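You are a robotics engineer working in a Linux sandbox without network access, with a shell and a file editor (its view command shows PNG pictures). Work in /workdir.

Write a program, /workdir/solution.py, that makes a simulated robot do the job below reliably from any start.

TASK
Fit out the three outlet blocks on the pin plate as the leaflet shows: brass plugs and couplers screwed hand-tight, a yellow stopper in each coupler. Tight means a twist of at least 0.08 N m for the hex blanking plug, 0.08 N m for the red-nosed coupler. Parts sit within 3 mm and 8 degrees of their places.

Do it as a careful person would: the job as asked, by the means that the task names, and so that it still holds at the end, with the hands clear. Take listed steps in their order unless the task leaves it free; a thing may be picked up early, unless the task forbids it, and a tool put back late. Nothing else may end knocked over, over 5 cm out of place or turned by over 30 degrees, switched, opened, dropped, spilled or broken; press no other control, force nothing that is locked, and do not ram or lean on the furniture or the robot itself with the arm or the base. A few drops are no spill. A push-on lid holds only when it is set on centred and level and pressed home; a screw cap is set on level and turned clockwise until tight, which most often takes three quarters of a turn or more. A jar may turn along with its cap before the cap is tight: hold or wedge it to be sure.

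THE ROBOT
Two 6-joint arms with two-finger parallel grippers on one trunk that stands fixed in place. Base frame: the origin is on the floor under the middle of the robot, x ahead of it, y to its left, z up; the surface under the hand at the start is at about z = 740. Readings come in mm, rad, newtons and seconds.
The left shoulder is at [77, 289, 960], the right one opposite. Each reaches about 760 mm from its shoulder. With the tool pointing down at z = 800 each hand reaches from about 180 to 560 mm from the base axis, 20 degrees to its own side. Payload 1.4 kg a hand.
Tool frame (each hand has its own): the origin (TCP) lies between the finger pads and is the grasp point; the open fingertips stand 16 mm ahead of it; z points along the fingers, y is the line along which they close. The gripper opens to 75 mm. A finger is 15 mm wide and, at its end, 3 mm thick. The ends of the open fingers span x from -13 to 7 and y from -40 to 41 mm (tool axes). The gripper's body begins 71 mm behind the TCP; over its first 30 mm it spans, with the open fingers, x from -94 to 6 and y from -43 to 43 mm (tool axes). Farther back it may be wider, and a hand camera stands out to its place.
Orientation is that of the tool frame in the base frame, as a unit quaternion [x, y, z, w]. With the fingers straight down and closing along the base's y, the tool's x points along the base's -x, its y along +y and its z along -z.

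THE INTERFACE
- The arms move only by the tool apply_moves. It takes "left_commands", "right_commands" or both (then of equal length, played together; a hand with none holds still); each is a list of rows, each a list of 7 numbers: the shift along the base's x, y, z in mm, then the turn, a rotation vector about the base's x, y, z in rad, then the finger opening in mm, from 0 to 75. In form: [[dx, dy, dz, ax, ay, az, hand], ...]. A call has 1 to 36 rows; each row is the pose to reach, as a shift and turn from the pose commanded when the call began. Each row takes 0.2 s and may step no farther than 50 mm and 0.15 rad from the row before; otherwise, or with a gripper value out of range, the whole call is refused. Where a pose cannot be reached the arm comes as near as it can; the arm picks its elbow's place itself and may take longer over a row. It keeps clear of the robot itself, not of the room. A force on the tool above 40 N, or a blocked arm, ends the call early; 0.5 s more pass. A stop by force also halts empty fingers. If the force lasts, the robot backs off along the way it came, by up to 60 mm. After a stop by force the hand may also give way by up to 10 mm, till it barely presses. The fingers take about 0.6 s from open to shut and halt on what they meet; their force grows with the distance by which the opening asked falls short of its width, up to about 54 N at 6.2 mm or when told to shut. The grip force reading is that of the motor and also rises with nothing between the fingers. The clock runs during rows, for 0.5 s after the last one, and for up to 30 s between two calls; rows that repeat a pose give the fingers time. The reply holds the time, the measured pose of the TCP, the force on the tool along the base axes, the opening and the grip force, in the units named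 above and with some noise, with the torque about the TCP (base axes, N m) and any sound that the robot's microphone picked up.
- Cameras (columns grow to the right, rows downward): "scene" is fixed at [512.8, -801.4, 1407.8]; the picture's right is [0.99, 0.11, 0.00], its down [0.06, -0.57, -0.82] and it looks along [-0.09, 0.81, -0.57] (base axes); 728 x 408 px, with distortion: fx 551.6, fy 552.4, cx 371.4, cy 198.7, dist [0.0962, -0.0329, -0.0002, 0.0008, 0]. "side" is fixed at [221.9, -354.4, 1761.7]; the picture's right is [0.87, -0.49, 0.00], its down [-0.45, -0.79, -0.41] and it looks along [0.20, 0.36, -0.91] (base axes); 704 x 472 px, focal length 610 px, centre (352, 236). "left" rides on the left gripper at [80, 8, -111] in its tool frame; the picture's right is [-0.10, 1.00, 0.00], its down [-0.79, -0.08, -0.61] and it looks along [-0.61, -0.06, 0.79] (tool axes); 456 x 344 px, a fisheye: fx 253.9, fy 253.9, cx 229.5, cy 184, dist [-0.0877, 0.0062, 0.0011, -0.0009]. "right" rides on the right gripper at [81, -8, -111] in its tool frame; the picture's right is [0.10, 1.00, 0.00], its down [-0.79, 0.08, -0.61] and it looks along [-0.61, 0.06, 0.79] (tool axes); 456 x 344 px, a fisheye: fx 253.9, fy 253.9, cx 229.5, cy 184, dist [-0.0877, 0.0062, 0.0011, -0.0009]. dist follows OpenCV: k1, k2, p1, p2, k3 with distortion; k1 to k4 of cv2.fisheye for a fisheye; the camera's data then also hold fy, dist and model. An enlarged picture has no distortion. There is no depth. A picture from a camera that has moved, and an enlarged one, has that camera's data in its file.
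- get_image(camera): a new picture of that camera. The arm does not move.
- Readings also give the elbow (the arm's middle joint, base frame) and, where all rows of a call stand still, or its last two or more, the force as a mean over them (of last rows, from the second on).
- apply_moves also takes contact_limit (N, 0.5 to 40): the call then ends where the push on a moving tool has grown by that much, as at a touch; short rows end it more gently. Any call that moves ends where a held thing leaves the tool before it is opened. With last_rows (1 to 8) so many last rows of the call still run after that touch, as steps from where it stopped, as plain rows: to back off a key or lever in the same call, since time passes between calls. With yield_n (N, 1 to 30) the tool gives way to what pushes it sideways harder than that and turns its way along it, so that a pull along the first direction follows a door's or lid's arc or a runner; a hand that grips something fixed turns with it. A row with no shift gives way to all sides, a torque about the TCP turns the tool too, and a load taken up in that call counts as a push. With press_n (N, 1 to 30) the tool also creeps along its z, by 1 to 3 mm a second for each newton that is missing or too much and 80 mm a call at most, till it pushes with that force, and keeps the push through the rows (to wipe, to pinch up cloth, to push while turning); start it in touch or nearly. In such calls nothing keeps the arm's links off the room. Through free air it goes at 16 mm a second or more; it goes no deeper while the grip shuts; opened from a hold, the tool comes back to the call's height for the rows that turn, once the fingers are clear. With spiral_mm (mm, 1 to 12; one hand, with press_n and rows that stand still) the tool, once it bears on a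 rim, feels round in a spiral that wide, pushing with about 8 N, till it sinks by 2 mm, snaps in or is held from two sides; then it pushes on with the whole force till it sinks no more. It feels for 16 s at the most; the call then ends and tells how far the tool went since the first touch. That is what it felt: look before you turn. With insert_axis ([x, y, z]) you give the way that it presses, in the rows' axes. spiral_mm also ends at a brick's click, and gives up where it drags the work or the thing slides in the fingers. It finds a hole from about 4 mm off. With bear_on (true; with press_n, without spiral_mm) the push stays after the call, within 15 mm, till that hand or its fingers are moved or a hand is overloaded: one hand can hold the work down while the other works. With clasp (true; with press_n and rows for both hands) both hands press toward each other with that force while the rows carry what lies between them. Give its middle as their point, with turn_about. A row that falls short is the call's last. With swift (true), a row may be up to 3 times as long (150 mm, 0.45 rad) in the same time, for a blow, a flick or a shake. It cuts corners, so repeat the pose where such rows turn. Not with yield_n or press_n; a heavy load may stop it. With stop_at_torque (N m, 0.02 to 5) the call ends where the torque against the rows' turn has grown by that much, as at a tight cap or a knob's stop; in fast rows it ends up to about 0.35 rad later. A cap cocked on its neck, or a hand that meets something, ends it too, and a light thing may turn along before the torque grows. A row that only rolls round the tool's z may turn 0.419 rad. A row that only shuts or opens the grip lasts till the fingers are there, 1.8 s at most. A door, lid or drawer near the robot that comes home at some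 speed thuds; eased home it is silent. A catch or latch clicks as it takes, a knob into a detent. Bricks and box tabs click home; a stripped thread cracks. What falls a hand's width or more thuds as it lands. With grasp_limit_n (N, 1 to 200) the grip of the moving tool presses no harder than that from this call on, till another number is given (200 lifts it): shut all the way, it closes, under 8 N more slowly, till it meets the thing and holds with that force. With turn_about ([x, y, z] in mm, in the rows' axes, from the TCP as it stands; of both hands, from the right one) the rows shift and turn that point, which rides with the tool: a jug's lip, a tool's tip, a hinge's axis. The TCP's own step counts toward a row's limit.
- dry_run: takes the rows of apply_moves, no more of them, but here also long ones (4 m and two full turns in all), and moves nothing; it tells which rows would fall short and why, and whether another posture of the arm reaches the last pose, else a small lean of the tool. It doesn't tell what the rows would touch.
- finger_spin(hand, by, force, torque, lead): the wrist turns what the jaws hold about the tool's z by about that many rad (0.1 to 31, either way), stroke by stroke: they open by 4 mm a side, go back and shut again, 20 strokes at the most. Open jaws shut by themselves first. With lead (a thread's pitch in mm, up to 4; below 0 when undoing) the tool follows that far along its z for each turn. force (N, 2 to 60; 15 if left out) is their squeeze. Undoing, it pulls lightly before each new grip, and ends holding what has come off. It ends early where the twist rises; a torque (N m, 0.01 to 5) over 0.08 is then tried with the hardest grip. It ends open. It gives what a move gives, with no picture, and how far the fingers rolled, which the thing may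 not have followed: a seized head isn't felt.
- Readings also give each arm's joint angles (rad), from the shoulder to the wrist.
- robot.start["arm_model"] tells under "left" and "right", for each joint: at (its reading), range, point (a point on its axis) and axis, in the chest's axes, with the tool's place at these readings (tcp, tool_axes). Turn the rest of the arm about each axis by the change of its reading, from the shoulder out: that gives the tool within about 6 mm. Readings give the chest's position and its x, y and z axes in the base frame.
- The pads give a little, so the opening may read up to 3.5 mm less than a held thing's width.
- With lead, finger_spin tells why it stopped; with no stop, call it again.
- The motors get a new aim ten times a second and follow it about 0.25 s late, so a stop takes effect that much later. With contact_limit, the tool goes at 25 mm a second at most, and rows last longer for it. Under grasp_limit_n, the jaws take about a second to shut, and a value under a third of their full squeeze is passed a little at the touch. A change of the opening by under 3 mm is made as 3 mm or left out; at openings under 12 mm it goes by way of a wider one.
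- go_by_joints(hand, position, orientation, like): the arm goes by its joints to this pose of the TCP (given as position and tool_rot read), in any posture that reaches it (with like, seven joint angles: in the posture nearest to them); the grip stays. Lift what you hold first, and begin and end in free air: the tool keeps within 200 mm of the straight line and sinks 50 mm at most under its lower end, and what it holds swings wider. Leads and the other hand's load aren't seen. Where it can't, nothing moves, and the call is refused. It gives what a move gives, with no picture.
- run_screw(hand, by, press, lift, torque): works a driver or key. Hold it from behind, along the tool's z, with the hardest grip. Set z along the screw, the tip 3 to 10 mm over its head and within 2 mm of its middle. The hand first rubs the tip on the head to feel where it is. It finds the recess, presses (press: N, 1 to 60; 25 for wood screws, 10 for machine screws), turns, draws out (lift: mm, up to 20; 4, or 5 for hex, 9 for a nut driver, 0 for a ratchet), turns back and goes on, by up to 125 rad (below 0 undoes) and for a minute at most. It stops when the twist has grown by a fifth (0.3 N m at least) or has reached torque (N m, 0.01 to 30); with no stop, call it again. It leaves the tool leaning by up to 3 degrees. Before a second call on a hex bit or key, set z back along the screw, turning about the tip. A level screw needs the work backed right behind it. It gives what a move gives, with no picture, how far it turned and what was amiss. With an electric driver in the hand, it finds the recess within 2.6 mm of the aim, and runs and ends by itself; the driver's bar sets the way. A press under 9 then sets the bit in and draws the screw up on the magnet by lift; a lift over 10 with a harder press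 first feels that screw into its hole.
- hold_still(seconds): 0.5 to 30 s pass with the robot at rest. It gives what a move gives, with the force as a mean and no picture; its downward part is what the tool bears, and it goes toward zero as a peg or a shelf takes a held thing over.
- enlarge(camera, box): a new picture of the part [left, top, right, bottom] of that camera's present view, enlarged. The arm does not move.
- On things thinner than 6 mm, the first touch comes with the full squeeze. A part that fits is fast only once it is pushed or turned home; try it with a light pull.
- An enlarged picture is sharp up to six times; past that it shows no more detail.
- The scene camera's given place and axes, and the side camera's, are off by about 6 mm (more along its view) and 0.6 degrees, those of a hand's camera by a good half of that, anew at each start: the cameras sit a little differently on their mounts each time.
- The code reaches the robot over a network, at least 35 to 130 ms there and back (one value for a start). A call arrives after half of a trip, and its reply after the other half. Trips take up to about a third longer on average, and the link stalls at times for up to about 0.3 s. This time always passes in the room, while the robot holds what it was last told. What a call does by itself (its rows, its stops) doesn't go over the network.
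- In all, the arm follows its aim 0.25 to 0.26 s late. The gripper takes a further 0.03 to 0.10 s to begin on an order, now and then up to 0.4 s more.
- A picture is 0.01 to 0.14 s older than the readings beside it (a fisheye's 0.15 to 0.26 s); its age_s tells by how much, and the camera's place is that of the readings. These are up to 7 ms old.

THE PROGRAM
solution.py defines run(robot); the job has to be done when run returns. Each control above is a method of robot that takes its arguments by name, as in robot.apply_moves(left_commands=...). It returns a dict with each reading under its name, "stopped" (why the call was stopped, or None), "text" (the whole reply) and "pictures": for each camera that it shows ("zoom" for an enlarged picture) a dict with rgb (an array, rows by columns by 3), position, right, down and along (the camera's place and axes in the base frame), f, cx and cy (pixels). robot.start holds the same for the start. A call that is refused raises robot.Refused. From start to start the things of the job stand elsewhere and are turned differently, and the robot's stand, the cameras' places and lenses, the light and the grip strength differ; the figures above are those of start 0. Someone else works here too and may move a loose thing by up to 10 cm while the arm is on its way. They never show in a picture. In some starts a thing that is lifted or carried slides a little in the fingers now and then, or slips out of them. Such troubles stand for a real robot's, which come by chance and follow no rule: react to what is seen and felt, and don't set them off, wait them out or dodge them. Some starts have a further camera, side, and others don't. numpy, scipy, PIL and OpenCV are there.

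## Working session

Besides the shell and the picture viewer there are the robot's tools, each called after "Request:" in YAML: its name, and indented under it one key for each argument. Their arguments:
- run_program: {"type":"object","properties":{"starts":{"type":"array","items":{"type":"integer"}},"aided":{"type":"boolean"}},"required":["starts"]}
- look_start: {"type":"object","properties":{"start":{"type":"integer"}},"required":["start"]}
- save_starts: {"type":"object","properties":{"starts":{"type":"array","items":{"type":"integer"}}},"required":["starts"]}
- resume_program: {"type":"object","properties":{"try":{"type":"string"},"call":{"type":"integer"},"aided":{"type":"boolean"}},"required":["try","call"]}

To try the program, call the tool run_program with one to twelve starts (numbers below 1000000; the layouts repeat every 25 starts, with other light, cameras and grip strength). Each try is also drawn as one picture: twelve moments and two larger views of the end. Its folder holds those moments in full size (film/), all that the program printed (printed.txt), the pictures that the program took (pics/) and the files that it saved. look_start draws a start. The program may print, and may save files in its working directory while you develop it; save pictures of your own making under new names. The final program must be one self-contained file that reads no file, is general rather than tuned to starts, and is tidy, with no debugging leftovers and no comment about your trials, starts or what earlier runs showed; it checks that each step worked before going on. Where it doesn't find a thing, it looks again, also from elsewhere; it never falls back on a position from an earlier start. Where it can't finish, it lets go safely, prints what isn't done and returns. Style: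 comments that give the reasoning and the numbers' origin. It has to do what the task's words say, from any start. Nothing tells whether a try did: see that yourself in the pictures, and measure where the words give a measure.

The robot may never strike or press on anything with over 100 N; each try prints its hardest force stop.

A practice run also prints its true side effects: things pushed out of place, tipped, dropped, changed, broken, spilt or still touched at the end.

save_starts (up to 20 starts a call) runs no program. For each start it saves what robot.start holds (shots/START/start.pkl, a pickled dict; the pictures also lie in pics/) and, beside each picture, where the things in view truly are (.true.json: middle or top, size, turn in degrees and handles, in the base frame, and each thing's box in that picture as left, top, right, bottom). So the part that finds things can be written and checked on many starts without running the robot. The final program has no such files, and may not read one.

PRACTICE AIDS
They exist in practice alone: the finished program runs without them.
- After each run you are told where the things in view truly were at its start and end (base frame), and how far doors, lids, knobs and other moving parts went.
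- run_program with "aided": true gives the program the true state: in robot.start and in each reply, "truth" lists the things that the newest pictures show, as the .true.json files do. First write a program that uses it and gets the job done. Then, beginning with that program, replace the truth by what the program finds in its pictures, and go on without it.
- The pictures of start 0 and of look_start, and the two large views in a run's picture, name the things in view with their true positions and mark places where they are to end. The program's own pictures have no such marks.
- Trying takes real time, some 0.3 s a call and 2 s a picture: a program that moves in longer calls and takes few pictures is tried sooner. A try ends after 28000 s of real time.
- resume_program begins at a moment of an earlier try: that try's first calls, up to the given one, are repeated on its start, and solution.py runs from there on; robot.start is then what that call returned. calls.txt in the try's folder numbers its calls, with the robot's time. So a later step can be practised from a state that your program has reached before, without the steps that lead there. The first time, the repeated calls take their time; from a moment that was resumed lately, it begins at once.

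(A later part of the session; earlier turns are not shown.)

View /tmp/sheet.png

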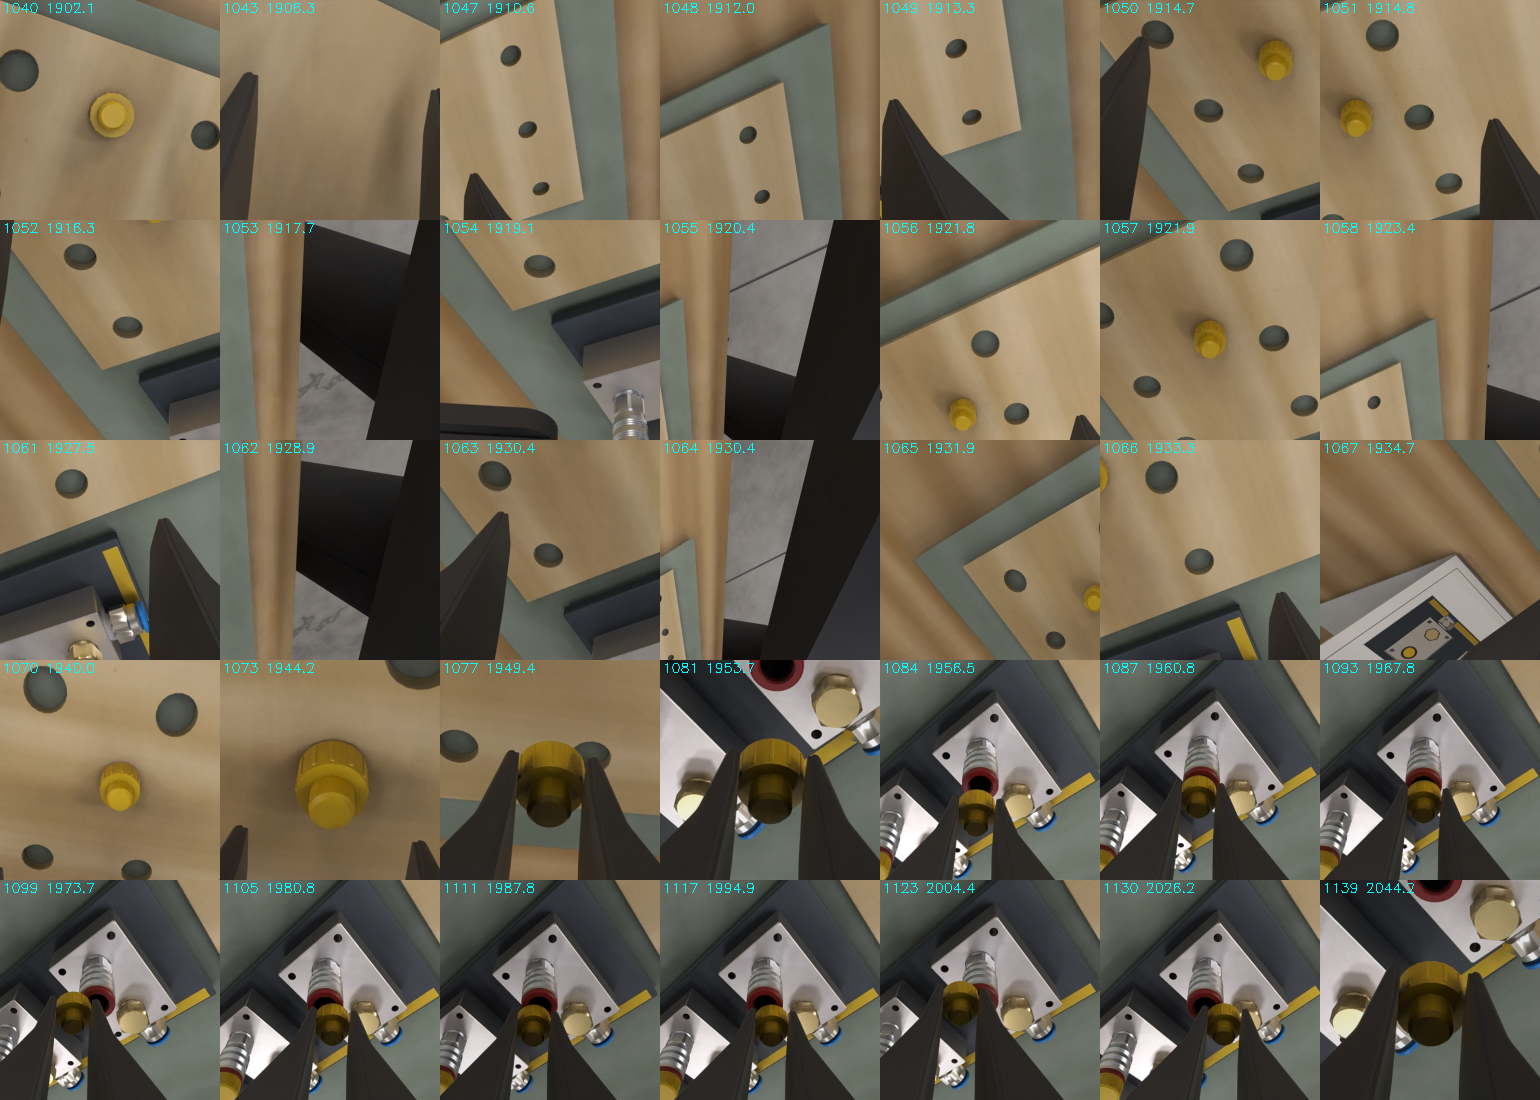

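```bash
cd /workdir && cat dev/src/35_shapes.py
```

```text
# ---------------------------------------------------------------- the kinds of things
# A thing's frame has its origin in the middle of the underside and z up as it is fitted. The sizes were measured in
# enlarged pictures.

RED_STEP = np.array([-0.1, 1.0, 0.8])  # in shade, from the red plastic to wood, green, metal or the dark fingers


class Turned:
    """A turned part. Rows of `profile` hold a height, a radius and the tint from there on, from the bottom's middle
    to the top's; `flats` (height from, height to, width) mills a hexagon on it.

    `tint` is the colour that gives it away, `anchor` the height of that, and `sure` the likeness (see `likeness`) that
    tells it from other things. It is gripped at the height `pinch` with `squeeze` N and weighs `weight` N. Let go at a
    tilt of up to `steady`, about half of that at which it tips over, it settles.
    """

    def __init__(self, name, profile, tint, anchor, sure, pinch, squeeze, weight, steady, flats=(0, 0, 0)):
        self.name, self.tint, self.anchor, self.sure, self.flats = name, tint, anchor * Z, sure, flats
        self.pinch, self.squeeze, self.weight, self.steady = pinch * Z, squeeze, weight, steady
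        heights, radii, tints = np.array(profile, float).T
        self.length, self.radius = heights.max(), radii.max()
        self.width, self.centre = flats[2] or 2 * self.radius, self.length / 2 * Z
        self.size = np.hypot(self.length / 2, self.radius)
        self.core = np.linspace(self.radius, self.length - self.radius, 5)[:, None] * Z
        self.section = np.zeros((int(10 * self.length) + 21, int(10 * self.radius) + 11), np.uint8)  # 0.1 mm a pixel
        cv2.fillPoly(self.section, [np.round(10 * np.c_[radii, heights + 1]).astype(np.int32)], 1)
        self.section = cv2.erode(self.section, np.ones((5, 5), np.uint8))

        angles = round_about(48)
        mesh = np.minimum(radii[:, None], self.milled(heights[:, None], angles))[..., None] * ring(angles)
        mesh += heights[:, None, None] * Z
        around, up = np.roll(mesh, -1, 1) - mesh, np.diff(mesh, axis=0)
        normals = unit(np.cross(around[:-1] + around[1:], up))
        tints = np.broadcast_to(tints[:-1, None, None], normals.shape)
        # Every edge of the mesh: a point, its direction, and the normals, tints and inward ways of its two faces.
        rings = [mesh[1:-1] + around[1:-1] / 2, unit(around[1:-1]), normals[:-1], normals[1:],
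                 tints[:-1], tints[1:], -unit(up[:-1]), unit(up[1:])]
        rows, marks = [np.concatenate(rings, -1).reshape(-1, 24)], []
        for i, span in enumerate(distance(up[:, 0])):
            count = int(span / 1.2) if heights[i] != heights[i + 1] else 0
            for share in (np.arange(count) + 0.5) / max(count, 1):
                rows.append(np.concatenate([mesh[i] + share * up[i], unit(up[i]), np.roll(normals[i], 1, 0), normals[i],
                                            tints[i], tints[i], -unit(np.roll(around[i], 1, 0)), unit(around[i])], -1))
            count = round(span / 3.5)
            for share in (np.arange(count) + 0.5) / max(count, 1):
                marks.append(np.concatenate([mesh[i] + share * up[i], normals[i], tints[i, :, :1]], -1)[1::3])
        self.mesh = np.concatenate(rows).reshape(-1, 8, 3).transpose(1, 0, 2)
        self.skin = np.concatenate(marks)
        self.hull = np.concatenate([mesh[1:-1, ::4].reshape(-1, 3), self.skin[:, :3]])

    def milled(self, heights, angles):
        low, high, width = self.flats
        return np.where((low < heights) & (heights <= high), width / 2 / np.cos(wrap(angles, np.pi / 3)), np.inf)

    def hides(self, points, eye):
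        ray = points[:, None] + unit(eye - points)[:, None] * np.geomspace(0.5, 30, 12)[:, None]
        radii, heights = distance(ray[..., :2]), ray[..., 2]
        solid = sample(self.section, 10 * np.stack([radii, heights + 1], -1), cv2.INTER_NEAREST, cv2.BORDER_CONSTANT)
        return ((solid > 0) & (radii < self.milled(heights, heading(ray)) - 0.2)).any(1)

    def outline(self, eye):
        points, along, normal_a, normal_b, tint_a, tint_b, into_a, into_b = self.mesh
        a, b = (normal_a * (eye - points)).sum(1) > 0, (normal_b * (eye - points)).sum(1) > 0
        red_a, red_b = tint_a[:, 0] == RED, tint_b[:, 0] == RED
        # A bend shows as a change of light or of what is mirrored, but hardly on the dark red plastic.
        bend = ~red_a & ~red_b & ((normal_a * normal_b).sum(1) < 0.85)
        shown = np.flatnonzero((a != b) | (a & b & (bend | (tint_a[:, 0] != tint_b[:, 0]))))
        shown = shown[~self.hides(points[shown], eye)]
        from_a = (a & ~(b & red_b))[shown, None]
        return np.c_[points[shown], along[shown], -np.where(from_a, into_a[shown], into_b[shown]),
                     np.where(from_a, red_a[shown, None], red_b[shown, None]) * RED_STEP]

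    def marks(self, eye):
        """Points of the surface that show from `eye`, and their tints."""
        facing = (self.skin[:, 3:6] * unit(eye - self.skin[:, :3])).sum(1)
        skin = self.skin[facing > np.where(self.skin[:, 6] == BLUE, 0.75, 0.25)]  # at a slant the thread's glint hides the blue
        skin = skin[~self.hides(skin[:, :3], eye)]
        return skin[:, :3], skin[:, 6].astype(int)

    def above(self, height):
        """The same part as it shows when all up to a height is hidden."""
        part = copy.copy(self)
        part.mesh, part.skin = self.mesh[:, self.mesh[0, :, 2] > height], self.skin[self.skin[:, 2] > height]
        return part

    def postures(self, count):
        """The turns in which it can rest: upright, on its head, and lying in `count` directions."""
        standing = rot(np.arange(0, 60, 15 if self.flats[2] else 60)[:, None] * DEG * Z)
        return [*standing, *(standing @ rot(np.pi * X)), *(rot(round_about(count)[:, None] * Z) @ rot(np.pi / 2 * Y))]


PLUG = Turned("plug", [(0, 0, BRASS), (0, 6.65, BRASS), (1.1, 8.17, BRASS), (3.1, 8.17, BLUE), (7, 8.17, BRASS),
                       (10.4, 8.17, BRASS), (10.41, 9.25, BRASS), (11.3, 11, BRASS), (21, 11, BRASS), (22, 9.25, BRASS),
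                       (22, 0, BRASS)], flats=(10.4, 22, 19),
              tint=BRASS, anchor=12, sure=0.23, pinch=18, squeeze=25, weight=0.4, steady=15 * DEG)
COUPLER = Turned("coupler", [(24, 0, STEEL), (24, 3.5, STEEL), (0, 3.5, STEEL), (0, 7.4, STEEL), (1, 7.88, STEEL),
                             (9.3, 7.88, STEEL), (10.1, 9.27, STEEL), (20.2, 9.27, STEEL), (21.5, 8.63, STEEL),
                             (24.3, 8.63, STEEL), (24.3, 9.93, STEEL), (46.9, 9.93, RED), (49, 9.85, RED), (50.2, 9.07, RED),
                             (50.2, 6.25, RED), (46.9, 5.9, STEEL), (26, 5.9, STEEL), (26, 0, STEEL)],
                 tint=RED, anchor=49, sure=0.25, pinch=36, squeeze=60, weight=0.6, steady=4 * DEG)
STOPPER = Turned("stopper", [(0, 0, YELLOW), (0, 4.9, YELLOW), (0.55, 5.5, YELLOW), (8, 5.5, YELLOW), (8, 9, YELLOW),
                             (18, 9, YELLOW), (19, 8, YELLOW), (19, 0, YELLOW)],
                 tint=YELLOW, anchor=13, sure=0.42, pinch=16.5, squeeze=20, weight=0.0, steady=10 * DEG)


class Block:
    """An outlet block: its inlet points to -x."""

    HALF, HEIGHT = np.array([38.5, 25.64]), 26.0
    PORTS = np.array([[-20.1, 0, HEIGHT], [20.1, 0, HEIGHT]])
    HOLES = lattice([-31.75, 31.75], [-19.08, 19.08], [HEIGHT])
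    name, tint, width, length, radius, size = "block", BLUE, 2 * HALF[1], HEIGHT, HALF[1], 56
    sure, squeeze, weight, steady = 0.45, 60, 2.6, 3 * DEG
    core = lattice(np.arange(-42, 20, 10), [0], [13])
    anchor, centre, pinch = np.array([-61.0, 0, 16]), np.array([-12.0, 0, 13]), np.array([-3.0, 0, 11])

    def __init__(self):
        self.collar = ring(round_about(16)) @ rot(np.pi / 2 * Y).T
        self.hull = np.concatenate([lattice(np.linspace(-1, 1, 9), np.linspace(-1, 1, 7), [0, 1]) * [*self.HALF, self.HEIGHT],
                                    *(11 * self.collar + [x, 0, 13] for x in (-50, -62.5))])

    def outline(self, eye):
        """The chamfers mirror one thing or another, so only the holes' far sides and the far edges are used."""
        (x, y), top = self.HALF, self.HEIGHT
        rows = [circle_edges(hole, 2.5, 16, METAL - HOLLOW) for hole in self.HOLES]
        for port in self.PORTS:
            bore = circle_edges(port - 1.1 * Z, 7.77, 40, METAL - HOLLOW)
            rows.append(bore[bore[:, 6:9] @ unit(eye - port) < 0.6])
        box = slab_edges((-x, x, -y, y), top - 0.5, top - 0.5, eye, 2, np.zeros(3))
        rows.append(box[((eye - box[:, :3]) * box[:, 6:9]).sum(1) < -3])
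        return np.concatenate(rows)

    def marks(self, eye):
        collar = 10 * self.collar[self.collar @ unit(eye - self.anchor) > 0.1] + [-61, 0, 13]
        top = lattice([-22, 0, 22], [-18, 18], [self.HEIGHT])
        return np.r_[collar, top], np.r_[[BLUE] * len(collar), [STEEL] * len(top)].astype(int)

    def above(self, _):
        return self

    def postures(self, count):
        return list(rot(round_about(count)[:, None] * Z))


def grown(kind, by):
    return kind.hull + by * unit(kind.hull - kind.centre)


BLOCK = Block()
KINDS = (BLOCK, PLUG, COUPLER, STOPPER)  # in the leaflet's order
```

```bash
cd /workdir && cat dev/src/37_finding.py
```

```text
# ---------------------------------------------------------------- finding things

COARSE, FINE = 1.5, 3.0  # pixels per mm at which things are sought and judged
TINT_WEIGHTS = np.array([0.10, 0.10, 0.15, 0.15, 0.15])


def template(patch, kind, T):
    """What a thing at T should show in a patch: for each point its cue (see `cues`), its pixel and its weight."""
    seen_from = inv(patch.eye) @ T
    eye = inv(seen_from)[:3, 3]
    pixels, normals = across(patch, moved_edges(seen_from, kind.outline(eye)))
    ways = np.round(heading(normals) * WAYS / np.pi).astype(int) % WAYS
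    points, tints = kind.marks(eye)
    marks = patch.pixels(apply(seen_from, points))
    edge_weights, mark_weights = patch.sees(pixels), patch.sees(marks)
    edge_weights = edge_weights / max(edge_weights.sum(), 0.6 * len(pixels))
    mark_weights = mark_weights * (TINT_WEIGHTS / np.maximum(np.bincount(tints, mark_weights, 5), 5))[tints]
    return np.r_[ways, WAYS + tints], np.r_[pixels, marks], np.r_[edge_weights, mark_weights].astype(np.float32)


def cues(patch, slack):
    """Maps of edges and tints. A tint that is missing counts against a thing."""
    tints = [cv2.GaussianBlur(cv2.dilate(tint, None, iterations=slack), (0, 0), 0.7) for tint in patch.tints()]
    tints = 2 * np.array(tints) - 1 - (np.arange(5) <= BRASS)[:, None, None]
    return np.concatenate([patch.streaks(slack), tints], dtype=np.float32)


def slide(picture, kind, guesses, reach):
    """Slides the template of each guessed pose over the picture by up to `reach` mm. Gives (score, pose), best first."""
    centres = np.array([apply(T, kind.centre) for T in guesses])
    patch = picture.facing(centres.mean(0), distance(centres, centres.mean(0)).max() + kind.size + reach + 4, COARSE)
    steps = int(reach * COARSE)
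    windows = np.lib.stride_tricks.sliding_window_view(cues(patch, 1), (2 * steps + 1,) * 2, (1, 2))
    results = []
    for T, centre in zip(guesses, centres):
        cue, pixels, weights = template(patch, kind, T)
        u, v = np.clip(np.round(pixels).astype(int) - steps, 0, windows.shape[1] - 1).T
        scores = np.tensordot(weights, windows[cue, v, u], 1)
        shift = np.array(np.unravel_index(scores.argmax(), scores.shape)[::-1]) - steps
        results.append((scores.max(), shifted(T, patch.eye[:3, :2] @ shift / patch.scale(centre))))
    return sorted(results, key=lambda result: -result[0])


def likeness(picture, kind, T):
    """How well a thing at T explains the picture."""
    patch = picture.facing(apply(T, kind.centre), kind.size + 3, FINE)
    cue, pixels, weights = template(patch, kind, T)
    u, v = np.clip(np.round(pixels).astype(int), 0, patch.size - 1).T
    return float(weights @ cues(patch, 1)[cue, v, u])


def refine(picture, kind, T, shifts, turns):
    """Fits the edges of a thing near T. It may shift by about these vectors and turn by these about its centre."""
    shifts, turns = np.array(shifts) @ T[:3, :3], np.array(turns) @ T[:3, :3]
    freedom = np.r_[np.c_[shifts, 0 * shifts], np.c_[np.cross(kind.centre, turns), turns]].T
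    patch = picture.facing(apply(T, kind.centre), kind.size + 8, 4)
    return Fit([patch], kind.outline, T, freedom, (6, 4, 3, 3)).pose


def track(picture, kind, T, reach, turns):
    """The best template within `reach` mm of T and about three times these turns from it."""
    for share in (2, 1):
        vectors = share * lattice(*[(0, -1, 1)] * len(turns)) @ np.array(turns)
        T = slide(picture, kind, [turned(T, vector, apply(T, kind.centre)) for vector in vectors], reach)[0][1]
        reach = 3
    return T


def settle(kind, T, sight):
    """Moves a thing along the line of sight, which is where a picture leaves it in doubt, till it rests on the bench."""
    slides = np.arange(-24, 24, 0.4)
    points = apply(T, kind.hull) + slides[:, None, None] * sight
    gaps = (points[..., 2] - ground(points, 3.5)).min(1)
    return shifted(T, slides[(gaps ** 2 + (slides / 4) ** 2).argmin()] * sight)


def downhill(kind, T):
    """The way down a step of the bench that a long thing at T may lean over, else zero."""
    ways = ring(round_about(16))
    heights = ground(apply(T, kind.centre) + 0.8 * kind.size * ways)
    return unit((heights.mean() - heights) @ ways) * (np.ptp(heights) > 4 and kind.size > max(20, kind.length * abs(T[2, 2])))


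def suspicion(picture, kind, T):
    """The likeness that is asked on top of a thing at T: the stripe looks like a stopper, a hole in the rack like a plug
    on its head, and a small part seldom leans."""
    anchor = apply(T, kind.anchor)
    return (0.1 * (kind is STOPPER and within(picture.at_height(picture.project(anchor), PLATE_TOP), STRIPE, -2))
            + 0.13 * (kind is PLUG and T[2, 2] < -0.7 and by_hole(anchor, 4))
            + 0.05 * (kind.size < 20 and 0.1 < abs(T[2, 2]) < 0.99))


def follow_up(picture, kind, T, reach):
    """The likeness and the pose of a thing that rests on the bench within `reach` mm of T, and turned much like it."""
    sight = unit(apply(T, kind.centre) - picture.eye[:3, 3])
    leaning = bool(0.1 < abs(T[2, 2]) < 0.99)  # then at any angle; else it is level
    tilt = 0.06 if leaning else 0.025
    T = track(picture, kind, T, reach, [1.2 / kind.size * Z] + leaning * [0.05 * unit(np.cross(Z, T[:3, 2]))])
    T = settle(kind, refine(picture, kind, T, [X, Y, Z, 8 * sight], [tilt * X, tilt * Y, 0.1 * Z]), sight)
    T = refine(picture, kind, T, [X, Y, Z], [tilt * X / 2, tilt * Y / 2, 0.05 * Z])
    return likeness(picture, kind, T) - suspicion(picture, kind, T), T


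def follow_in(picture, kind, T):
    """The likeness and the pose of a thing that stands on the upright through T, a little higher or lower."""
    sight = unit(apply(T, kind.centre) - picture.eye[:3, 3])
    found = refine(picture, kind, track(picture, kind, T, 6, [1.2 / kind.size * Z]), [X, Y, Z], [0.02 * X, 0.02 * Y, 0.1 * Z])
    off = apply(found, kind.centre) - apply(T, kind.centre)
    return likeness(picture, kind, found), shifted(found, -sight * (off[:2] @ sight[:2]) / (sight[:2] @ sight[:2]))


def likely_poses(picture, kind, pixel):
    """The poses in which a thing can rest with its anchor showing at a pixel."""
    point = picture.at_height(pixel, BOARD_TOP + 10)

    def resting(R, level=ground(point)):
        return placed(R, kind.anchor, picture.at_height(pixel, level - ((kind.hull - kind.anchor) @ R[2]).min()))

    for R in kind.postures(12 * round(kind.size / 8)):
        yield resting(R)
        down = downhill(kind, resting(R))
        if down.any():  # it may lean over the step, or jut out over it
            yield from (resting(rot(np.cross(Z, down) * tilt) @ R) for tilt in (15 * DEG, 29 * DEG))
            level = ground(apply(resting(R, BOARD_TOP), kind.centre), -4)
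            if level > ground(point):
                yield resting(R, level)
    if kind.size < 20 and by_hole(point, 6):
        for tilt, way in lattice([30, 60, 120, 150], round_about(16)):  # a small part may have tumbled into the hole
            yield resting(rot(way * Z) @ rot(tilt * DEG * Y), BOARD_TOP + 1)


def identify(picture, kind, pixel):
    """The likeness and the pose of the best thing of this kind whose anchor shows near a pixel."""
    tried, results = [], []
    for score, T in (ranking := slide(picture, kind, list(likely_poses(picture, kind, pixel)), 11)):
        posture = np.r_[T[:3, :3].ravel(), apply(T, kind.centre)[2] / 25]
        if len(tried) < 6 and score > ranking[0][0] - 0.15 and all(distance(posture, other) > 0.3 for other in tried):
            tried.append(posture)
            results.append(follow_up(picture, kind, T, 4))
    return max(results, key=lambda result: result[0])


def peaks(strength, least):
    """The pixels of a map's summits, the highest first."""
    v, u = np.nonzero((strength == cv2.dilate(strength, np.ones((15, 15)))) & (strength > least))
    return np.c_[u, v][np.argsort(-strength[v, u])]


def recognise(picture, kind, point, known):
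    """The likeness and the pose of the best thing of this kind that has some part near a point, besides `known` ones."""
    pixel = picture.project(point)
    if kind is not PLUG:  # whose brass is the colour of wood
        patch = picture.facing(point, kind.size + 12, FINE)
        for thing in known:
            if thing.kind is kind and distance(thing.centre, point) < 200:
                patch.hide(apply(inv(patch.eye) @ thing.pose, grown(kind, 3)))
        tinted = cv2.GaussianBlur(patch.tints()[kind.tint] * patch.clear, (0, 0), 4 * FINE)
        if tinted.max() < 0.04:
            return -1, pose(p=point)
        pixel = picture.project(patch.at_height(peaks(tinted, 0)[0], point[2]))
    return identify(picture, kind, pixel)
```

```bash
cd /workdir && cat dev/src/20_pictures.py; cat runs/044_start1007/pics/1070_zoom.json
```

```text
# ---------------------------------------------------------------- pictures and edge fitting
# Colours are handled as logarithms: the step between two materials is then the same under any exposure or cast.

STEEL, BRASS, RED, BLUE, YELLOW = range(5)
WAYS = 12  # of edges, over half a turn


def shade(rgb):
    return np.log(np.asarray(rgb, np.float32) + 8)


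class Picture:
    """One picture of a hand camera, with the camera's pose `eye` in the frame in which things are sought."""

    RIM = 0.89  # the fisheye's image circle, in focal lengths

    def __init__(self, data, eye):
        self.rgb = np.ascontiguousarray(data["rgb"], np.uint8)
        self.size = np.array(self.rgb.shape[1::-1])
        self.focal = np.array([data["f"], data.get("fy", data["f"])], float)
        self.centre = np.array([data["cx"], data["cy"]]) - 0.5  # given from a pixel's corner, used from its middle
        self.warp = np.r_[data["dist"][3::-1], 1] if data.get("model") == "fisheye" else None
        self.eye = eye
        self.shades = shade(cv2.GaussianBlur(self.rgb.astype(np.float32), (0, 0), 0.6))
        self.clear = np.ones(self.rgb.shape[:2], np.uint8)
        self.clear[[0, 1, -2, -1]] = self.clear[:, [0, 1, -2, -1]] = 0
        if self.warp is not None:
            self.clear[distance(self.grid(), self.centre) > self.RIM * self.focal[0]] = 0

    def pixels(self, points):
        """Where points, given in the camera's frame, show."""
        if self.warp is None:
            return points[..., :2] / np.maximum(points[..., 2:], 1e-2) * self.focal + self.centre
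        aside = np.hypot(points[..., 0], points[..., 1]) + 1e-9
        angle = np.minimum(np.arctan2(aside, points[..., 2]), 1.5)
        return points[..., :2] * (angle * np.polyval(self.warp, angle ** 2) / aside)[..., None] * self.focal + self.centre

    def project(self, points):
        return self.pixels((points - self.eye[:3, 3]) @ self.eye[:3, :3])

    def rays(self, pixels):
        flat = (np.asarray(pixels, float) - self.centre) / self.focal
        if self.warp is not None:
            angle = bent = np.linalg.norm(flat, axis=-1, keepdims=True) + 1e-9
            for _ in range(8):
                angle = bent / np.polyval(self.warp, angle ** 2)
            flat = flat * np.tan(angle) / bent
        return unit(np.concatenate([flat, np.ones_like(flat[..., :1])], -1)) @ self.eye[:3, :3].T

    def at_height(self, pixels, z):
        rays = self.rays(pixels)
        return self.eye[:3, 3] + rays * (z - self.eye[2, 3]) / np.minimum(rays[..., 2:], -1e-3)

    def scale(self, point):
        """Pixels per mm at a point."""
        return self.focal[0] / np.linalg.norm(point - self.eye[:3, 3])

    def hide(self, points):
        """Leaves out what the convex body with these points (camera's frame) covers."""
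        pixels = np.clip(self.pixels(points[points[:, 2] > 5]), -3000, 3000).astype(np.int32)
        if len(pixels):
            cv2.fillConvexPoly(self.clear, cv2.convexHull(pixels), 0)

    def grid(self):
        return np.indices(self.clear.shape)[::-1].transpose(1, 2, 0)

    def sees(self, pixels):
        return sample(self.clear, pixels, cv2.INTER_NEAREST, cv2.BORDER_CONSTANT) > 0

    def facing(self, point, radius, scale):
        """The surroundings of a point, redrawn at `scale` pixels per mm as if the camera looked straight at it."""
        sight = apply(inv(self.eye), point)
        turn = rot(unit(np.cross(Z, sight)) * np.arccos(unit(sight)[2]))
        half, focal = int(radius * scale), scale * distance(sight)
        v, u = np.indices((2 * half + 1, 2 * half + 1)) - half
        pixels = self.pixels(np.stack([u, v, np.full(u.shape, focal)], -1) @ turn.T)
        blur = 0.4 * self.focal[0] / focal
        rgb = sample(cv2.GaussianBlur(self.rgb, (0, 0), blur) if blur > 0.5 else self.rgb, pixels)
        patch = Picture({"rgb": rgb, "f": focal, "cx": half + 0.5, "cy": half + 0.5}, self.eye @ pose(turn))
        patch.clear &= self.sees(pixels)
        return patch

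    def tints(self):
        """How much each pixel looks like steel, brass, red, blue and yellow.

        Wood, the nearest background, has 0.2 to 0.4 more red than green and 0.35 to 0.6 more green than blue.
        """
        redder, yellower = (self.shades[..., i] - self.shades[..., i + 1] for i in (0, 1))
        warmth = redder + yellower
        red = ramp(redder - 0.5 * np.maximum(yellower, 0), 0.3, 0.6)
        blue = ramp(-warmth, 0.25, 0.6)
        yellow = ramp(yellower - 2 * np.maximum(redder - 0.3, 0), 0.8, 1.2)
        return np.array([ramp(warmth, 0.65, 0.3) * (1 - blue), ramp(warmth, 0.25, 0.5) * (1 - red) * (1 - 0.7 * yellow),
                         red, blue, yellow])

    def gradients(self):
        """The products xx, xy and yy of the shades' slopes."""
        dx, dy = (cv2.Sobel(self.shades, cv2.CV_32F, *order, scale=1 / 8) for order in ((1, 0), (0, 1)))
        return np.array([dx * dx, dx * dy, dy * dy]).sum(3) * cv2.erode(self.clear, None)

    def jumble(self, blur):
        """How strong the edges round each pixel are in their weakest direction: the grain of wood has but one."""
        xx, xy, yy = (cv2.GaussianBlur(product, (0, 0), blur) for product in self.gradients())
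        return np.sqrt(np.maximum((xx + yy) / 2 - np.hypot((xx - yy) / 2, xy), 0))

    def streaks(self, slack):
        """How much an edge runs within `slack` pixels of each pixel, for each of the WAYS, less the mean over all ways:
        a jumble of edges then counts no more than none."""
        xx, xy, yy = self.gradients()
        strength = ramp(np.sqrt(xx + yy), 0.02, 0.10)
        maps = []
        for c, s, _ in ring(round_about(WAYS) / 2).astype(np.float32):
            aligned = (c * c * xx + 2 * c * s * xy + s * s * yy) / (xx + yy + 1e-9)
            maps.append(cv2.GaussianBlur(cv2.dilate(strength * aligned ** 8, None, iterations=slack), (0, 0), 0.7))
        return np.array(maps) - np.mean(maps, 0)


def sample(image, pixels, method=cv2.INTER_LINEAR, border=cv2.BORDER_REPLICATE):
    flat = np.clip(pixels, -1e4, 1e4).astype(np.float32).reshape(-1, 2)
    padded = np.concatenate([flat, np.zeros((1024 - len(flat) % 1024, 2), np.float32)]).reshape(-1, 1024, 2)
    values = cv2.remap(image, padded, None, method, borderMode=border)
    return values.reshape(-1, *image.shape[2:])[:len(flat)].reshape(pixels.shape[:-1] + image.shape[2:])


# A model's edges are rows of: a point, the edge's direction, a direction that points outwards, and the step in
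# shade from inside to outside. A step of zero stands for any step, as round a shiny thing.

def edges(points, along, outwards, colour_step=(0, 0, 0)):
    return np.concatenate(np.broadcast_arrays(np.atleast_2d(points), along, outwards, colour_step), -1).astype(float)


def line_edges(a, b, outwards, spacing, colour_step=(0, 0, 0)):
    a, b = np.asarray(a, float), np.asarray(b, float)
    count = max(2, int(np.linalg.norm(b - a) / spacing))
    return edges(a + (b - a) * (np.arange(count)[:, None] + 0.5) / count, unit(b - a), outwards, colour_step)


def circle_edges(centre, radius, count, colour_step=(0, 0, 0)):
    outwards = ring(round_about(count))
    return edges(centre + radius * outwards, np.cross(Z, outwards), outwards, colour_step)


def moved_edges(T, rows):
    R = T[:3, :3].T
    return np.c_[apply(T, rows[:, :3]), rows[:, 3:6] @ R, rows[:, 6:9] @ R, rows[:, 9:]]


def across(picture, rows):
    """The pixels of edges given in the camera's frame, and their outward normals in the picture."""
    pixels = picture.pixels(rows[..., :3])
    along = picture.pixels(rows[..., :3] + 0.1 * rows[..., 3:6]) - pixels
    outwards = picture.pixels(rows[..., :3] + 0.1 * rows[..., 6:9]) - pixels
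    normals = unit(along[..., ::-1] * [1, -1])
    return pixels, normals * np.where((normals * outwards).sum(-1, keepdims=True) < 0, -1, 1)


# Shadows change brightness alone, so it counts for a quarter of a change in hue.
HUE = np.eye(3, dtype=np.float32) - 0.25
SHINY_STEP = 0.10  # the weakest step round a metal part that is well above the grain of wood and camera


def find_edges(picture, pixels, normals, colour_steps, reach):
    """Seeks each edge up to `reach` pixels along its normal. Gives which were found and how far off."""
    offsets = np.arange(-reach - 2, reach + 2.1, 0.5)
    lines = pixels[:, None] + offsets[:, None] * normals[:, None]
    shades = sample(picture.shades, lines)
    change = shades[:, 6:] - shades[:, :-6]
    wanted = colour_steps @ HUE
    size = np.linalg.norm(wanted, axis=1, keepdims=True)
    alike = ((change @ HUE) * unit(wanted)[:, None]).sum(2)
    coloured = np.minimum(alike / (size + 1e-6), 1.5) * (alike > 0.7 * np.linalg.norm(change @ HUE, axis=2))
    shiny = np.sqrt(np.linalg.norm(change, axis=2) / SHINY_STEP) * 0.22
    strength = np.where(size > 0, coloured, shiny) * picture.sees(lines[:, 3:-3])
    best = (strength * (1 - 0.3 * (offsets[3:-3] / reach) ** 2)).argmax(1)
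    row = np.arange(len(best))
    found = (strength[row, best] > 0.22) & (best > 1) & (best < strength.shape[1] - 2)
    # The fine place is the centre of the slope in plain intensity; in the logarithm it lies to the dark side.
    near = np.clip(best[:, None] + np.arange(-1, 8), 0, len(offsets) - 1)
    values = np.exp(shades[row[:, None], near])
    rise = values[:, -2:].mean(1) - values[:, :2].mean(1)
    weights = np.maximum((np.diff(values, axis=1) * rise[:, None]).sum(2), 0) ** 2 + 1e-9
    return found, ((offsets[near[:, :-1]] + 0.25) * weights).sum(1) / weights.sum(1)


class Fit:
    """Lays a model's edges on the pictures.

    `outline(eye)` gives the edges that show from a point in the model's frame. The model starts at the pose `guess`;
    the columns of `freedom` are the motions (see `step`) open to it, each of one standard deviation. `reaches` are
    the search widths in pixels, from coarse to fine. The result is `pose`, its `spread` (a covariance), and the `count`
    and `share` of the edges in view that lie on one in the picture.
    """

    def __init__(self, pictures, outline, guess, freedom, reaches, noise=0.5):
        u = np.zeros(freedom.shape[1])
        for reach in reaches:
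            self.pose = guess @ step(freedom @ u)
            matches, in_view = [], 0
            for picture in pictures:
                seen_from = inv(picture.eye) @ self.pose
                rows = outline(inv(seen_from)[:3, 3])
                pixels, normals = across(picture, moved_edges(seen_from, rows))
                visible = picture.sees(pixels) & (apply(seen_from, rows[:, :3])[:, 2] > 20)
                rows, pixels, normals = rows[visible], pixels[visible], normals[visible]
                found, offsets = find_edges(picture, pixels, normals, rows[:, 9:], reach)
                matches.append((picture, inv(picture.eye) @ guess, rows[found, :3],
                                (pixels + offsets[:, None] * normals)[found], normals[found]))
                in_view += len(rows)

            def misses(u):
                motion = step(freedom @ u)
                return np.concatenate([((picture.pixels(apply(T @ motion, points)) - targets) * normals).sum(1)
                                       for picture, T, points, targets, normals in matches])

            miss, J = slopes(misses, u, np.full(len(u), 1e-3))
            sigma, change = max(noise, (reach - 1.5) / 3), np.zeros(len(u))
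            for width in (2 * sigma, 1.4 * sigma, sigma, sigma, sigma, sigma):
                weights = 1 / (1 + ((miss + J @ change) / width) ** 2) ** 2 / width ** 2
                information = J.T @ (J * weights[:, None]) + np.eye(len(u))
                change = -np.linalg.solve(information, J.T @ (weights * miss) + u)
            u, miss = u + change, miss + J @ change
        self.pose = guess @ step(freedom @ u)
        self.spread = freedom @ np.linalg.solve(information, freedom.T)
        self.surprise = np.linalg.norm(u)  #D
        self.count = int((np.abs(miss) < 2 * noise).sum())
        self.share = self.count / max(in_view, 1)
{"position": [325.3, -278.6, 949.5], "right": [-0.1774, 0.9829, -0.0509], "down": [0.6595, 0.1572, 0.7351], "along": [0.7304, 0.0968, -0.676], "f": 914.6, "cx": 249.8, "cy": 575.6, "age_s": 0.214}
```

```bash
cd /workdir && cat dev/src/40_arm.py
```

```text
# ---------------------------------------------------------------- an arm

OPEN, EMPTY = 75.0, 5.0  # the fingers' openings: the widest, and one at which they hold nothing
PINCH = np.array([0.0, 0, 11])  # things are gripped 5 mm from the fingertips, as most of them lie low
# A finger's sections from tip to root: z, x from, x to, thickness (tool axes).
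FINGER = np.array([[16, -6, 6.3, 3], [-10, -30, 6.3, 7], [-33, -51, 6.3, 15], [-44, -66, 6.3, 19], [-54, -95, 6.3, 22],
                   [-71, -95, 6.3, 22]])
BODY = lattice([-94, 7], [-45, 45], [-60, -101])


def finger_points(opening, side, grow=0.0):
    return np.array([[x, side * (opening / 2 + y), z + grow] for z, x0, x1, thick in FINGER
                     for x in (x0 - grow, x1 + grow) for y in (-grow, thick + grow)])


def fingertip_edges(opening):
    """The fingertips' outline as the hand camera sees it: the pad's slant and end, the tip and the back."""
    rows = []
    for side in (-1, 1):
        corners = np.array([[-21, 0, -1.6], [-6, 0, 14.4], [5.8, 0, 14.4], [5.8, 1.2, 14.4], [6.2, 1.6, 14.9],
                            [6.2, 2.7, 14.9], [6.3, 3.25, 12.4], [6.3, 6.6, -7.6]])
        corners = (corners + opening / 2 * Y) * [1, side, 1]
        for i, outwards, spacing in ((0, -side * Y, 1.5), (1, -side * Y, 1), (2, Z + X, 0.25), (4, Z + X, 0.25),
                                     (6, side * Y, 1.2)):
            rows.append(line_edges(corners[i], corners[i + 1], outwards, spacing))
    return np.concatenate(rows)


def with_midpoints(points):
    """A convex body's corners and points between them, since a fisheye bends its edges."""
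    return ((points[:, None] + points[None]) / 2).reshape(-1, 3)


class Arm:
    """Moves one arm in the board's frame.

    The readings are the motors'. A Kalman filter, fed by the hand camera's pictures of the bench, keeps what
    separates them from the real pose: an offset per joint, the place of the arm's foot, and a rest that belongs to
    the present posture and fades as the arm moves on.
    """

    DOUBT = np.r_[np.array([2, 3, 4, 4, 3, 3]) * DEG, 30, 30, 20, 0.7 * DEG, 0.7 * DEG, 3 * DEG]
    REST = np.r_[1.0, 1.0, 0.7, 0.25 * DEG, 0.25 * DEG, 0.2 * DEG]
    UPSET = np.diag(np.r_[DOUBT / 4, REST] ** 2)  # in a posture unlike all earlier ones, it can be this much farther off
    FRICTION = np.array([0.15, 0.60, 0.35, 0.30, 0.30, 0.35]) * DEG  # it leaves each joint this far behind its aim
    STIFFNESS = np.array([80, 80, 80, 10, 10, 10])  # N m for each rad that a joint is short of its aim

    def __init__(self, robot, hand):
        self.robot, self.hand, self.side = robot, hand, SIDE[hand]
        self.q = None
        self.read(robot.start)
        self.lens = robot.start["pictures"][hand]
        axes = Rotation.from_matrix(np.c_[self.lens["right"], self.lens["down"], self.lens["along"]]).as_matrix()
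        self.mount = inv(forward(self.side, self.q)) @ pose(axes, self.lens["position"])
        self.foot = np.eye(4)
        self.errors = np.zeros(18)
        self.doubt = np.diag(np.r_[self.DOUBT, self.REST] ** 2)
        self.aim, self.grip = self.q.copy(), OPEN
        self.way, self.sweeps = np.zeros(6), 1  # how each joint moved last; the long moves since the aim was lost
        self.partner = None
        self.cargo, self.held = None, None  # the kind of thing in the fingers, and its pose in the tool's frame

    def call(self, control, **arguments):
        try:
            return getattr(self.robot, control)(**arguments)
        except self.robot.Refused as refusal:
            raise Trouble(f"the robot refused: {refusal}")

    # ---- where it is

    def read(self, reply):
        last = self.q
        turn = Rotation.from_quat(reply[self.hand + "_tool_rot"]).as_matrix()
        self.q = inverse(self.side, pose(turn, reply[self.hand + "_position"]))
        self.opening, self.twist = reply[self.hand + "_grip_width"], reply[self.hand + "_ft_torque"][2]
        self.reply = reply  #D
        if last is not None:
            kept = np.exp(-np.abs(self.q - last).sum() / 0.8 - 0.03)
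            fade = np.r_[np.ones(12), np.full(6, kept)]
            self.errors *= fade
            self.doubt = self.doubt * np.outer(fade, fade) + np.diag(np.r_[np.zeros(12), (1 - kept ** 2) * self.REST ** 2])

    def shaken(self):
        """Contact takes up the play in the joints, by millimetres that no reading shows."""
        self.doubt[12:, 12:] += np.diag((2.5 * self.REST) ** 2)

    def mounting(self, errors):
        pivot = pose(p=shoulder(self.side))
        return self.foot @ pivot @ step(errors[6:12]) @ inv(pivot)

    def tool_at(self, q, errors=None):
        errors = self.errors if errors is None else errors
        return self.mounting(errors) @ forward(self.side, q + errors[:6]) @ step(errors[12:])

    @property
    def tool(self):
        return self.tool_at(self.q)

    def joints_for(self, T):
        return inverse(self.side, inv(self.mounting(self.errors)) @ T @ inv(step(self.errors[12:]))) - self.errors[:6]

    # ---- looking

    def picture(self):
        return Picture(self.call("get_image", camera=self.hand)["pictures"][self.hand], self.tool @ self.mount)

    def enlarged(self, point, radius):
        """An enlarged picture of a ball round a point."""
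        wide = Picture(self.lens, self.tool @ self.mount)
        centre = wide.project(point)
        if not wide.sees(centre):
            raise Trouble("a place to be looked at is out of view")
        half = max(radius * wide.scale(point), 38)  # a smaller box would be enlarged beyond sharpness
        box = np.r_[np.maximum(centre - half, 0), np.minimum(centre + half, wide.size)].round().astype(int).tolist()
        return Picture(self.call("enlarge", camera=self.hand, box=box)["pictures"]["zoom"], wide.eye)

    def masked(self, picture):
        for body in (BODY, finger_points(self.opening, 1, 2), finger_points(self.opening, -1, 2)):
            picture.hide(apply(inv(self.mount), with_midpoints(body)))
        return picture

    def locate(self, pictures, outline=bench_edges):
        """Corrects the tool's pose, and the pictures' with it, by known edges in them."""
        eye = self.tool @ self.mount
        J = slopes(lambda errors: gap(eye, self.tool_at(self.q, errors) @ self.mount), self.errors, np.full(18, 1e-4))[1]
        # The bench is fitted in the expected camera's frame, so its motion there is the camera's, reversed.
        for picture in pictures:
            picture.eye = np.eye(4)
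            if self.cargo:
                picture.hide(apply(inv(self.mount) @ self.held, grown(self.cargo, 1.5)))

        def attempt(doubt):
            prior = J @ doubt @ J.T
            pixels = 3 * np.sqrt(np.trace(prior[:3, :3]) + 200 ** 2 * np.trace(prior[3:, 3:])) * pictures[0].focal[0] / 200
            reaches = [reach for reach in (30, 24, 18, 10) if reach < 1.3 * pixels] + [6, 4, 3]
            return doubt, prior, Fit(pictures, lambda point: moved_edges(inv(eye), outline(apply(eye, point))), np.eye(4),
                                     np.linalg.cholesky(prior), reaches)

        doubt, prior, fit = attempt(self.doubt)
        if fit.share < 0.6:
            bolder = attempt(self.doubt + self.UPSET)
            if bolder[2].count > 1.2 * fit.count:
                log('      bolder', fit.count, fit.share)  #D
                doubt, prior, fit = bolder
        good = fit.share > 0.4 and fit.count * fit.share > 16
        before = self.tool  #D
        if good:
            gain = doubt @ J.T @ np.linalg.inv(prior)
            self.errors = self.errors + gain @ gap(fit.pose, np.eye(4))
            self.doubt = doubt - gain @ (prior - fit.spread) @ gain.T + np.diag(np.r_[np.zeros(12), self.REST / 6] ** 2)
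        for picture in pictures:
            picture.eye = self.tool @ self.mount
        log('      locate', self.hand, good, fit.count, fit.share, 'surprise', fit.surprise, 'moved', apply(self.tool, PINCH) - apply(before, PINCH))  #D
        keep('locate', self, pictures[0], ok=good)  #D
        return good

    def correct(self, seen, known):
        """Corrects the tool's pose by a single point that is seen off its known place."""
        own = apply(inv(self.tool), seen)
        J = slopes(lambda errors: apply(self.tool_at(self.q, errors), own), self.errors, np.full(18, 1e-4))[1]
        doubt = self.doubt + self.UPSET
        change = doubt @ J.T @ np.linalg.solve(J @ doubt @ J.T, known - seen)
        self.errors, self.doubt = self.errors + change, self.doubt + np.outer(change, change)

    def find_fingers(self):
        """Corrects the camera's place on the hand by where the open fingertips show."""
        mount = self.mount
        for picture, doubt, reaches in ((self.picture(), 4, (16, 12, 8, 5, 3, 2)),
                                        (self.enlarged(apply(self.tool, 5 * Z), 55), 1, (5, 3, 3))):
            picture.eye = mount
            fit = Fit([picture], lambda _: fingertip_edges(self.opening), np.eye(4), doubt * np.eye(6)[:, :3], reaches)
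            log('  fingers', fit.count, fit.share, fit.pose[:3, 3])  #D
            if fit.share < 0.5:
                return False
            mount = inv(fit.pose) @ mount
        self.mount = mount
        return True

    def find_board(self):
        picture = self.masked(self.picture())
        eyes = [inv(board) @ picture.eye for board in board_guesses(picture)]
        picture.eye = np.eye(4)
        # A camera that is 6 degrees off still looks at the board, so the doubt is a turn about it as well as a shift.
        fits = [(Fit([picture], lambda point: moved_edges(inv(eye), bench_edges(apply(eye, point))), np.eye(4),
                     np.diag(np.r_[20, 20, 20, np.full(3, 4 * DEG)]), (30, 24, 18, 12, 8, 5, 3, 3)), eye) for eye in eyes]
        log('  board', [(fit.count, round(fit.share, 2)) for fit, eye in fits])  #D
        fits = [(fit, eye) for fit, eye in fits if fit.count >= 120 and fit.share > 0.5]
        if not fits:
            return False
        fit, eye = max(fits, key=lambda pair: pair[0].count)
        # First the foot is set so that the tool is roughly right; the filter then shares out what is left.
        tool, read = eye @ inv(self.mount @ fit.pose), forward(self.side, self.q)
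        turn = rot(heading((tool[:3, :3] @ read[:3, :3].T)[:, 0]) * Z)
        self.foot = pose(turn, (tool[:3, 3] - turn @ read[:3, 3]) * [1, 1, 0])
        self.errors, self.doubt = np.zeros(18), np.diag(np.r_[self.DOUBT, self.REST] ** 2)
        for _ in range(4):
            now = self.tool
            J = slopes(lambda errors: gap(now, self.tool_at(self.q, errors)), self.errors, np.full(18, 1e-4))[1]
            gain = self.doubt @ J.T @ np.linalg.inv(J @ self.doubt @ J.T)
            self.errors = gain @ (gap(now, tool) + J @ self.errors)
        self.doubt = self.doubt - 0.995 * gain @ J @ self.doubt
        return self.locate([picture])

    # ---- moving

    def strain(self, q, force):
        """How far the aims must lead the joints for the held thing's underside, or the fingers, to exert a force."""
        point, weight = (self.held[:3, 3], self.cargo.weight) if self.cargo else (PINCH, 0)
        J = slopes(lambda q: apply(self.tool_at(q), point), q, np.full(6, 1e-4))[1]
        return J.T @ (force + weight * Z) / 1000 / self.STIFFNESS

    def send(self, aims, **options):
        """Plays joint aims as rows. Gives whether they ran to their end; a stop that was not asked for is trouble."""
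        steps = [self.aim]
        for aim in np.clip(aims, JOINT_LOW - 0.04, JOINT_HIGH + 0.04):
            x = gap(forward(self.side, steps[-1]), forward(self.side, aim))
            count = int(max(distance(x[:3]) / 46, distance(x[3:]) / 0.14)) + 1
            steps += list(np.linspace(steps[-1], aim, count + 1)[1:])
        for first in range(1, len(steps), 36):
            start = forward(self.side, self.aim)
            rows = [[*(T[:3, 3] - start[:3, 3]), *rotvec(T[:3, :3] @ start[:3, :3].T), self.grip]
                    for T in forward(self.side, np.array(steps[first:first + 36]))]
            reply = self.call("apply_moves", **{self.hand + "_commands": np.round(rows, 5).tolist()}, **options)
            self.read(reply)
            self.aim = steps[first:first + 36][-1]
            heard(self, reply)  #D
            if reply["stopped"] is not None or "out of reach" in reply["text"]:
                self.aim, self.sweeps = self.q.copy(), 1
                if reply["stopped"] is not None:  # the robot then aims both arms at where they are
                    self.partner.read(reply)
                    self.partner.aim = self.partner.q.copy()
                if "stop_at_torque" not in options or reply["stopped"] is None:
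                    raise Trouble(f"the arm stopped: {reply['stopped'] or 'out of reach'}")
                return False
        return True

    def follow(self, path, force=0 * Z, rest=2, **options):
        """Runs through joint angles, each joint led by what friction keeps it behind, and by its strain."""
        aims, last = [], self.q
        for q in path:
            self.way = np.where(np.abs(q - last) > 0.02 * DEG, np.sign(q - last), self.way)
            aims.append(q + self.way * self.FRICTION + self.strain(q, force))
            last = q
        return self.send(aims + aims[-1:] * rest, **options)

    def paced(self, path_at, speed):
        """Samples a path of joint angles over 0..1 into rows, easing in and out. Speed is in mm a row."""
        shares = np.linspace(0, 1, 25)
        poses = forward(self.side, np.array([path_at(share) for share in shares]))
        gaps = np.array([gap(a, b) for a, b in zip(poses, poses[1:])])
        lengths = np.r_[0, np.cumsum(np.maximum(distance(gaps[:, :3]), 330 * distance(gaps[:, 3:])) + 1e-6)]
        t = np.linspace(0, 1, int(np.ceil(1.3 * lengths[-1] / speed)) + 2)[1:]
        eased = t - 0.3 * np.sin(2 * np.pi * t) / (2 * np.pi)
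        return [path_at(share) for share in np.interp(eased * lengths[-1], lengths, shares)]

    def sweep(self, path_at, speed=34):
        """A long move through free air. On average it falls short by as much as the robot's aim differs from ours."""
        self.follow(self.paced(path_at, speed))
        self.sweeps = min(self.sweeps + 1, 6)
        log('      swept', self.hand, 'q', np.degrees(self.q).round(), 'short', np.degrees(path_at(1) - self.q), 't', self.reply['time_s'])  #D
        self.aim = self.aim - (path_at(1) - self.q) / self.sweeps

    def swing(self, q):
        start = self.q
        self.sweep(lambda share: start + share * (q - start))

    def line(self, *poses, speed=15):
        """Goes straight from pose to pose."""
        poses = (self.tool, *poses)

        def path_at(share):
            leg = min(int(share * (len(poses) - 1)), len(poses) - 2)
            return self.joints_for(blend(poses[leg], poses[leg + 1], share * (len(poses) - 1) - leg))
        self.follow(self.paced(path_at, speed))

    def bear(self, q, force):
        """Aims at joint angles such that the held thing's underside exerts a force there."""
        aim = q + self.strain(q, force)
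        self.send([*np.linspace(self.aim, aim, 4)[1:], aim])

    def set_grip(self, opening, force=200):
        self.grip = opening
        self.send([self.aim] * 2, grasp_limit_n=force)
```

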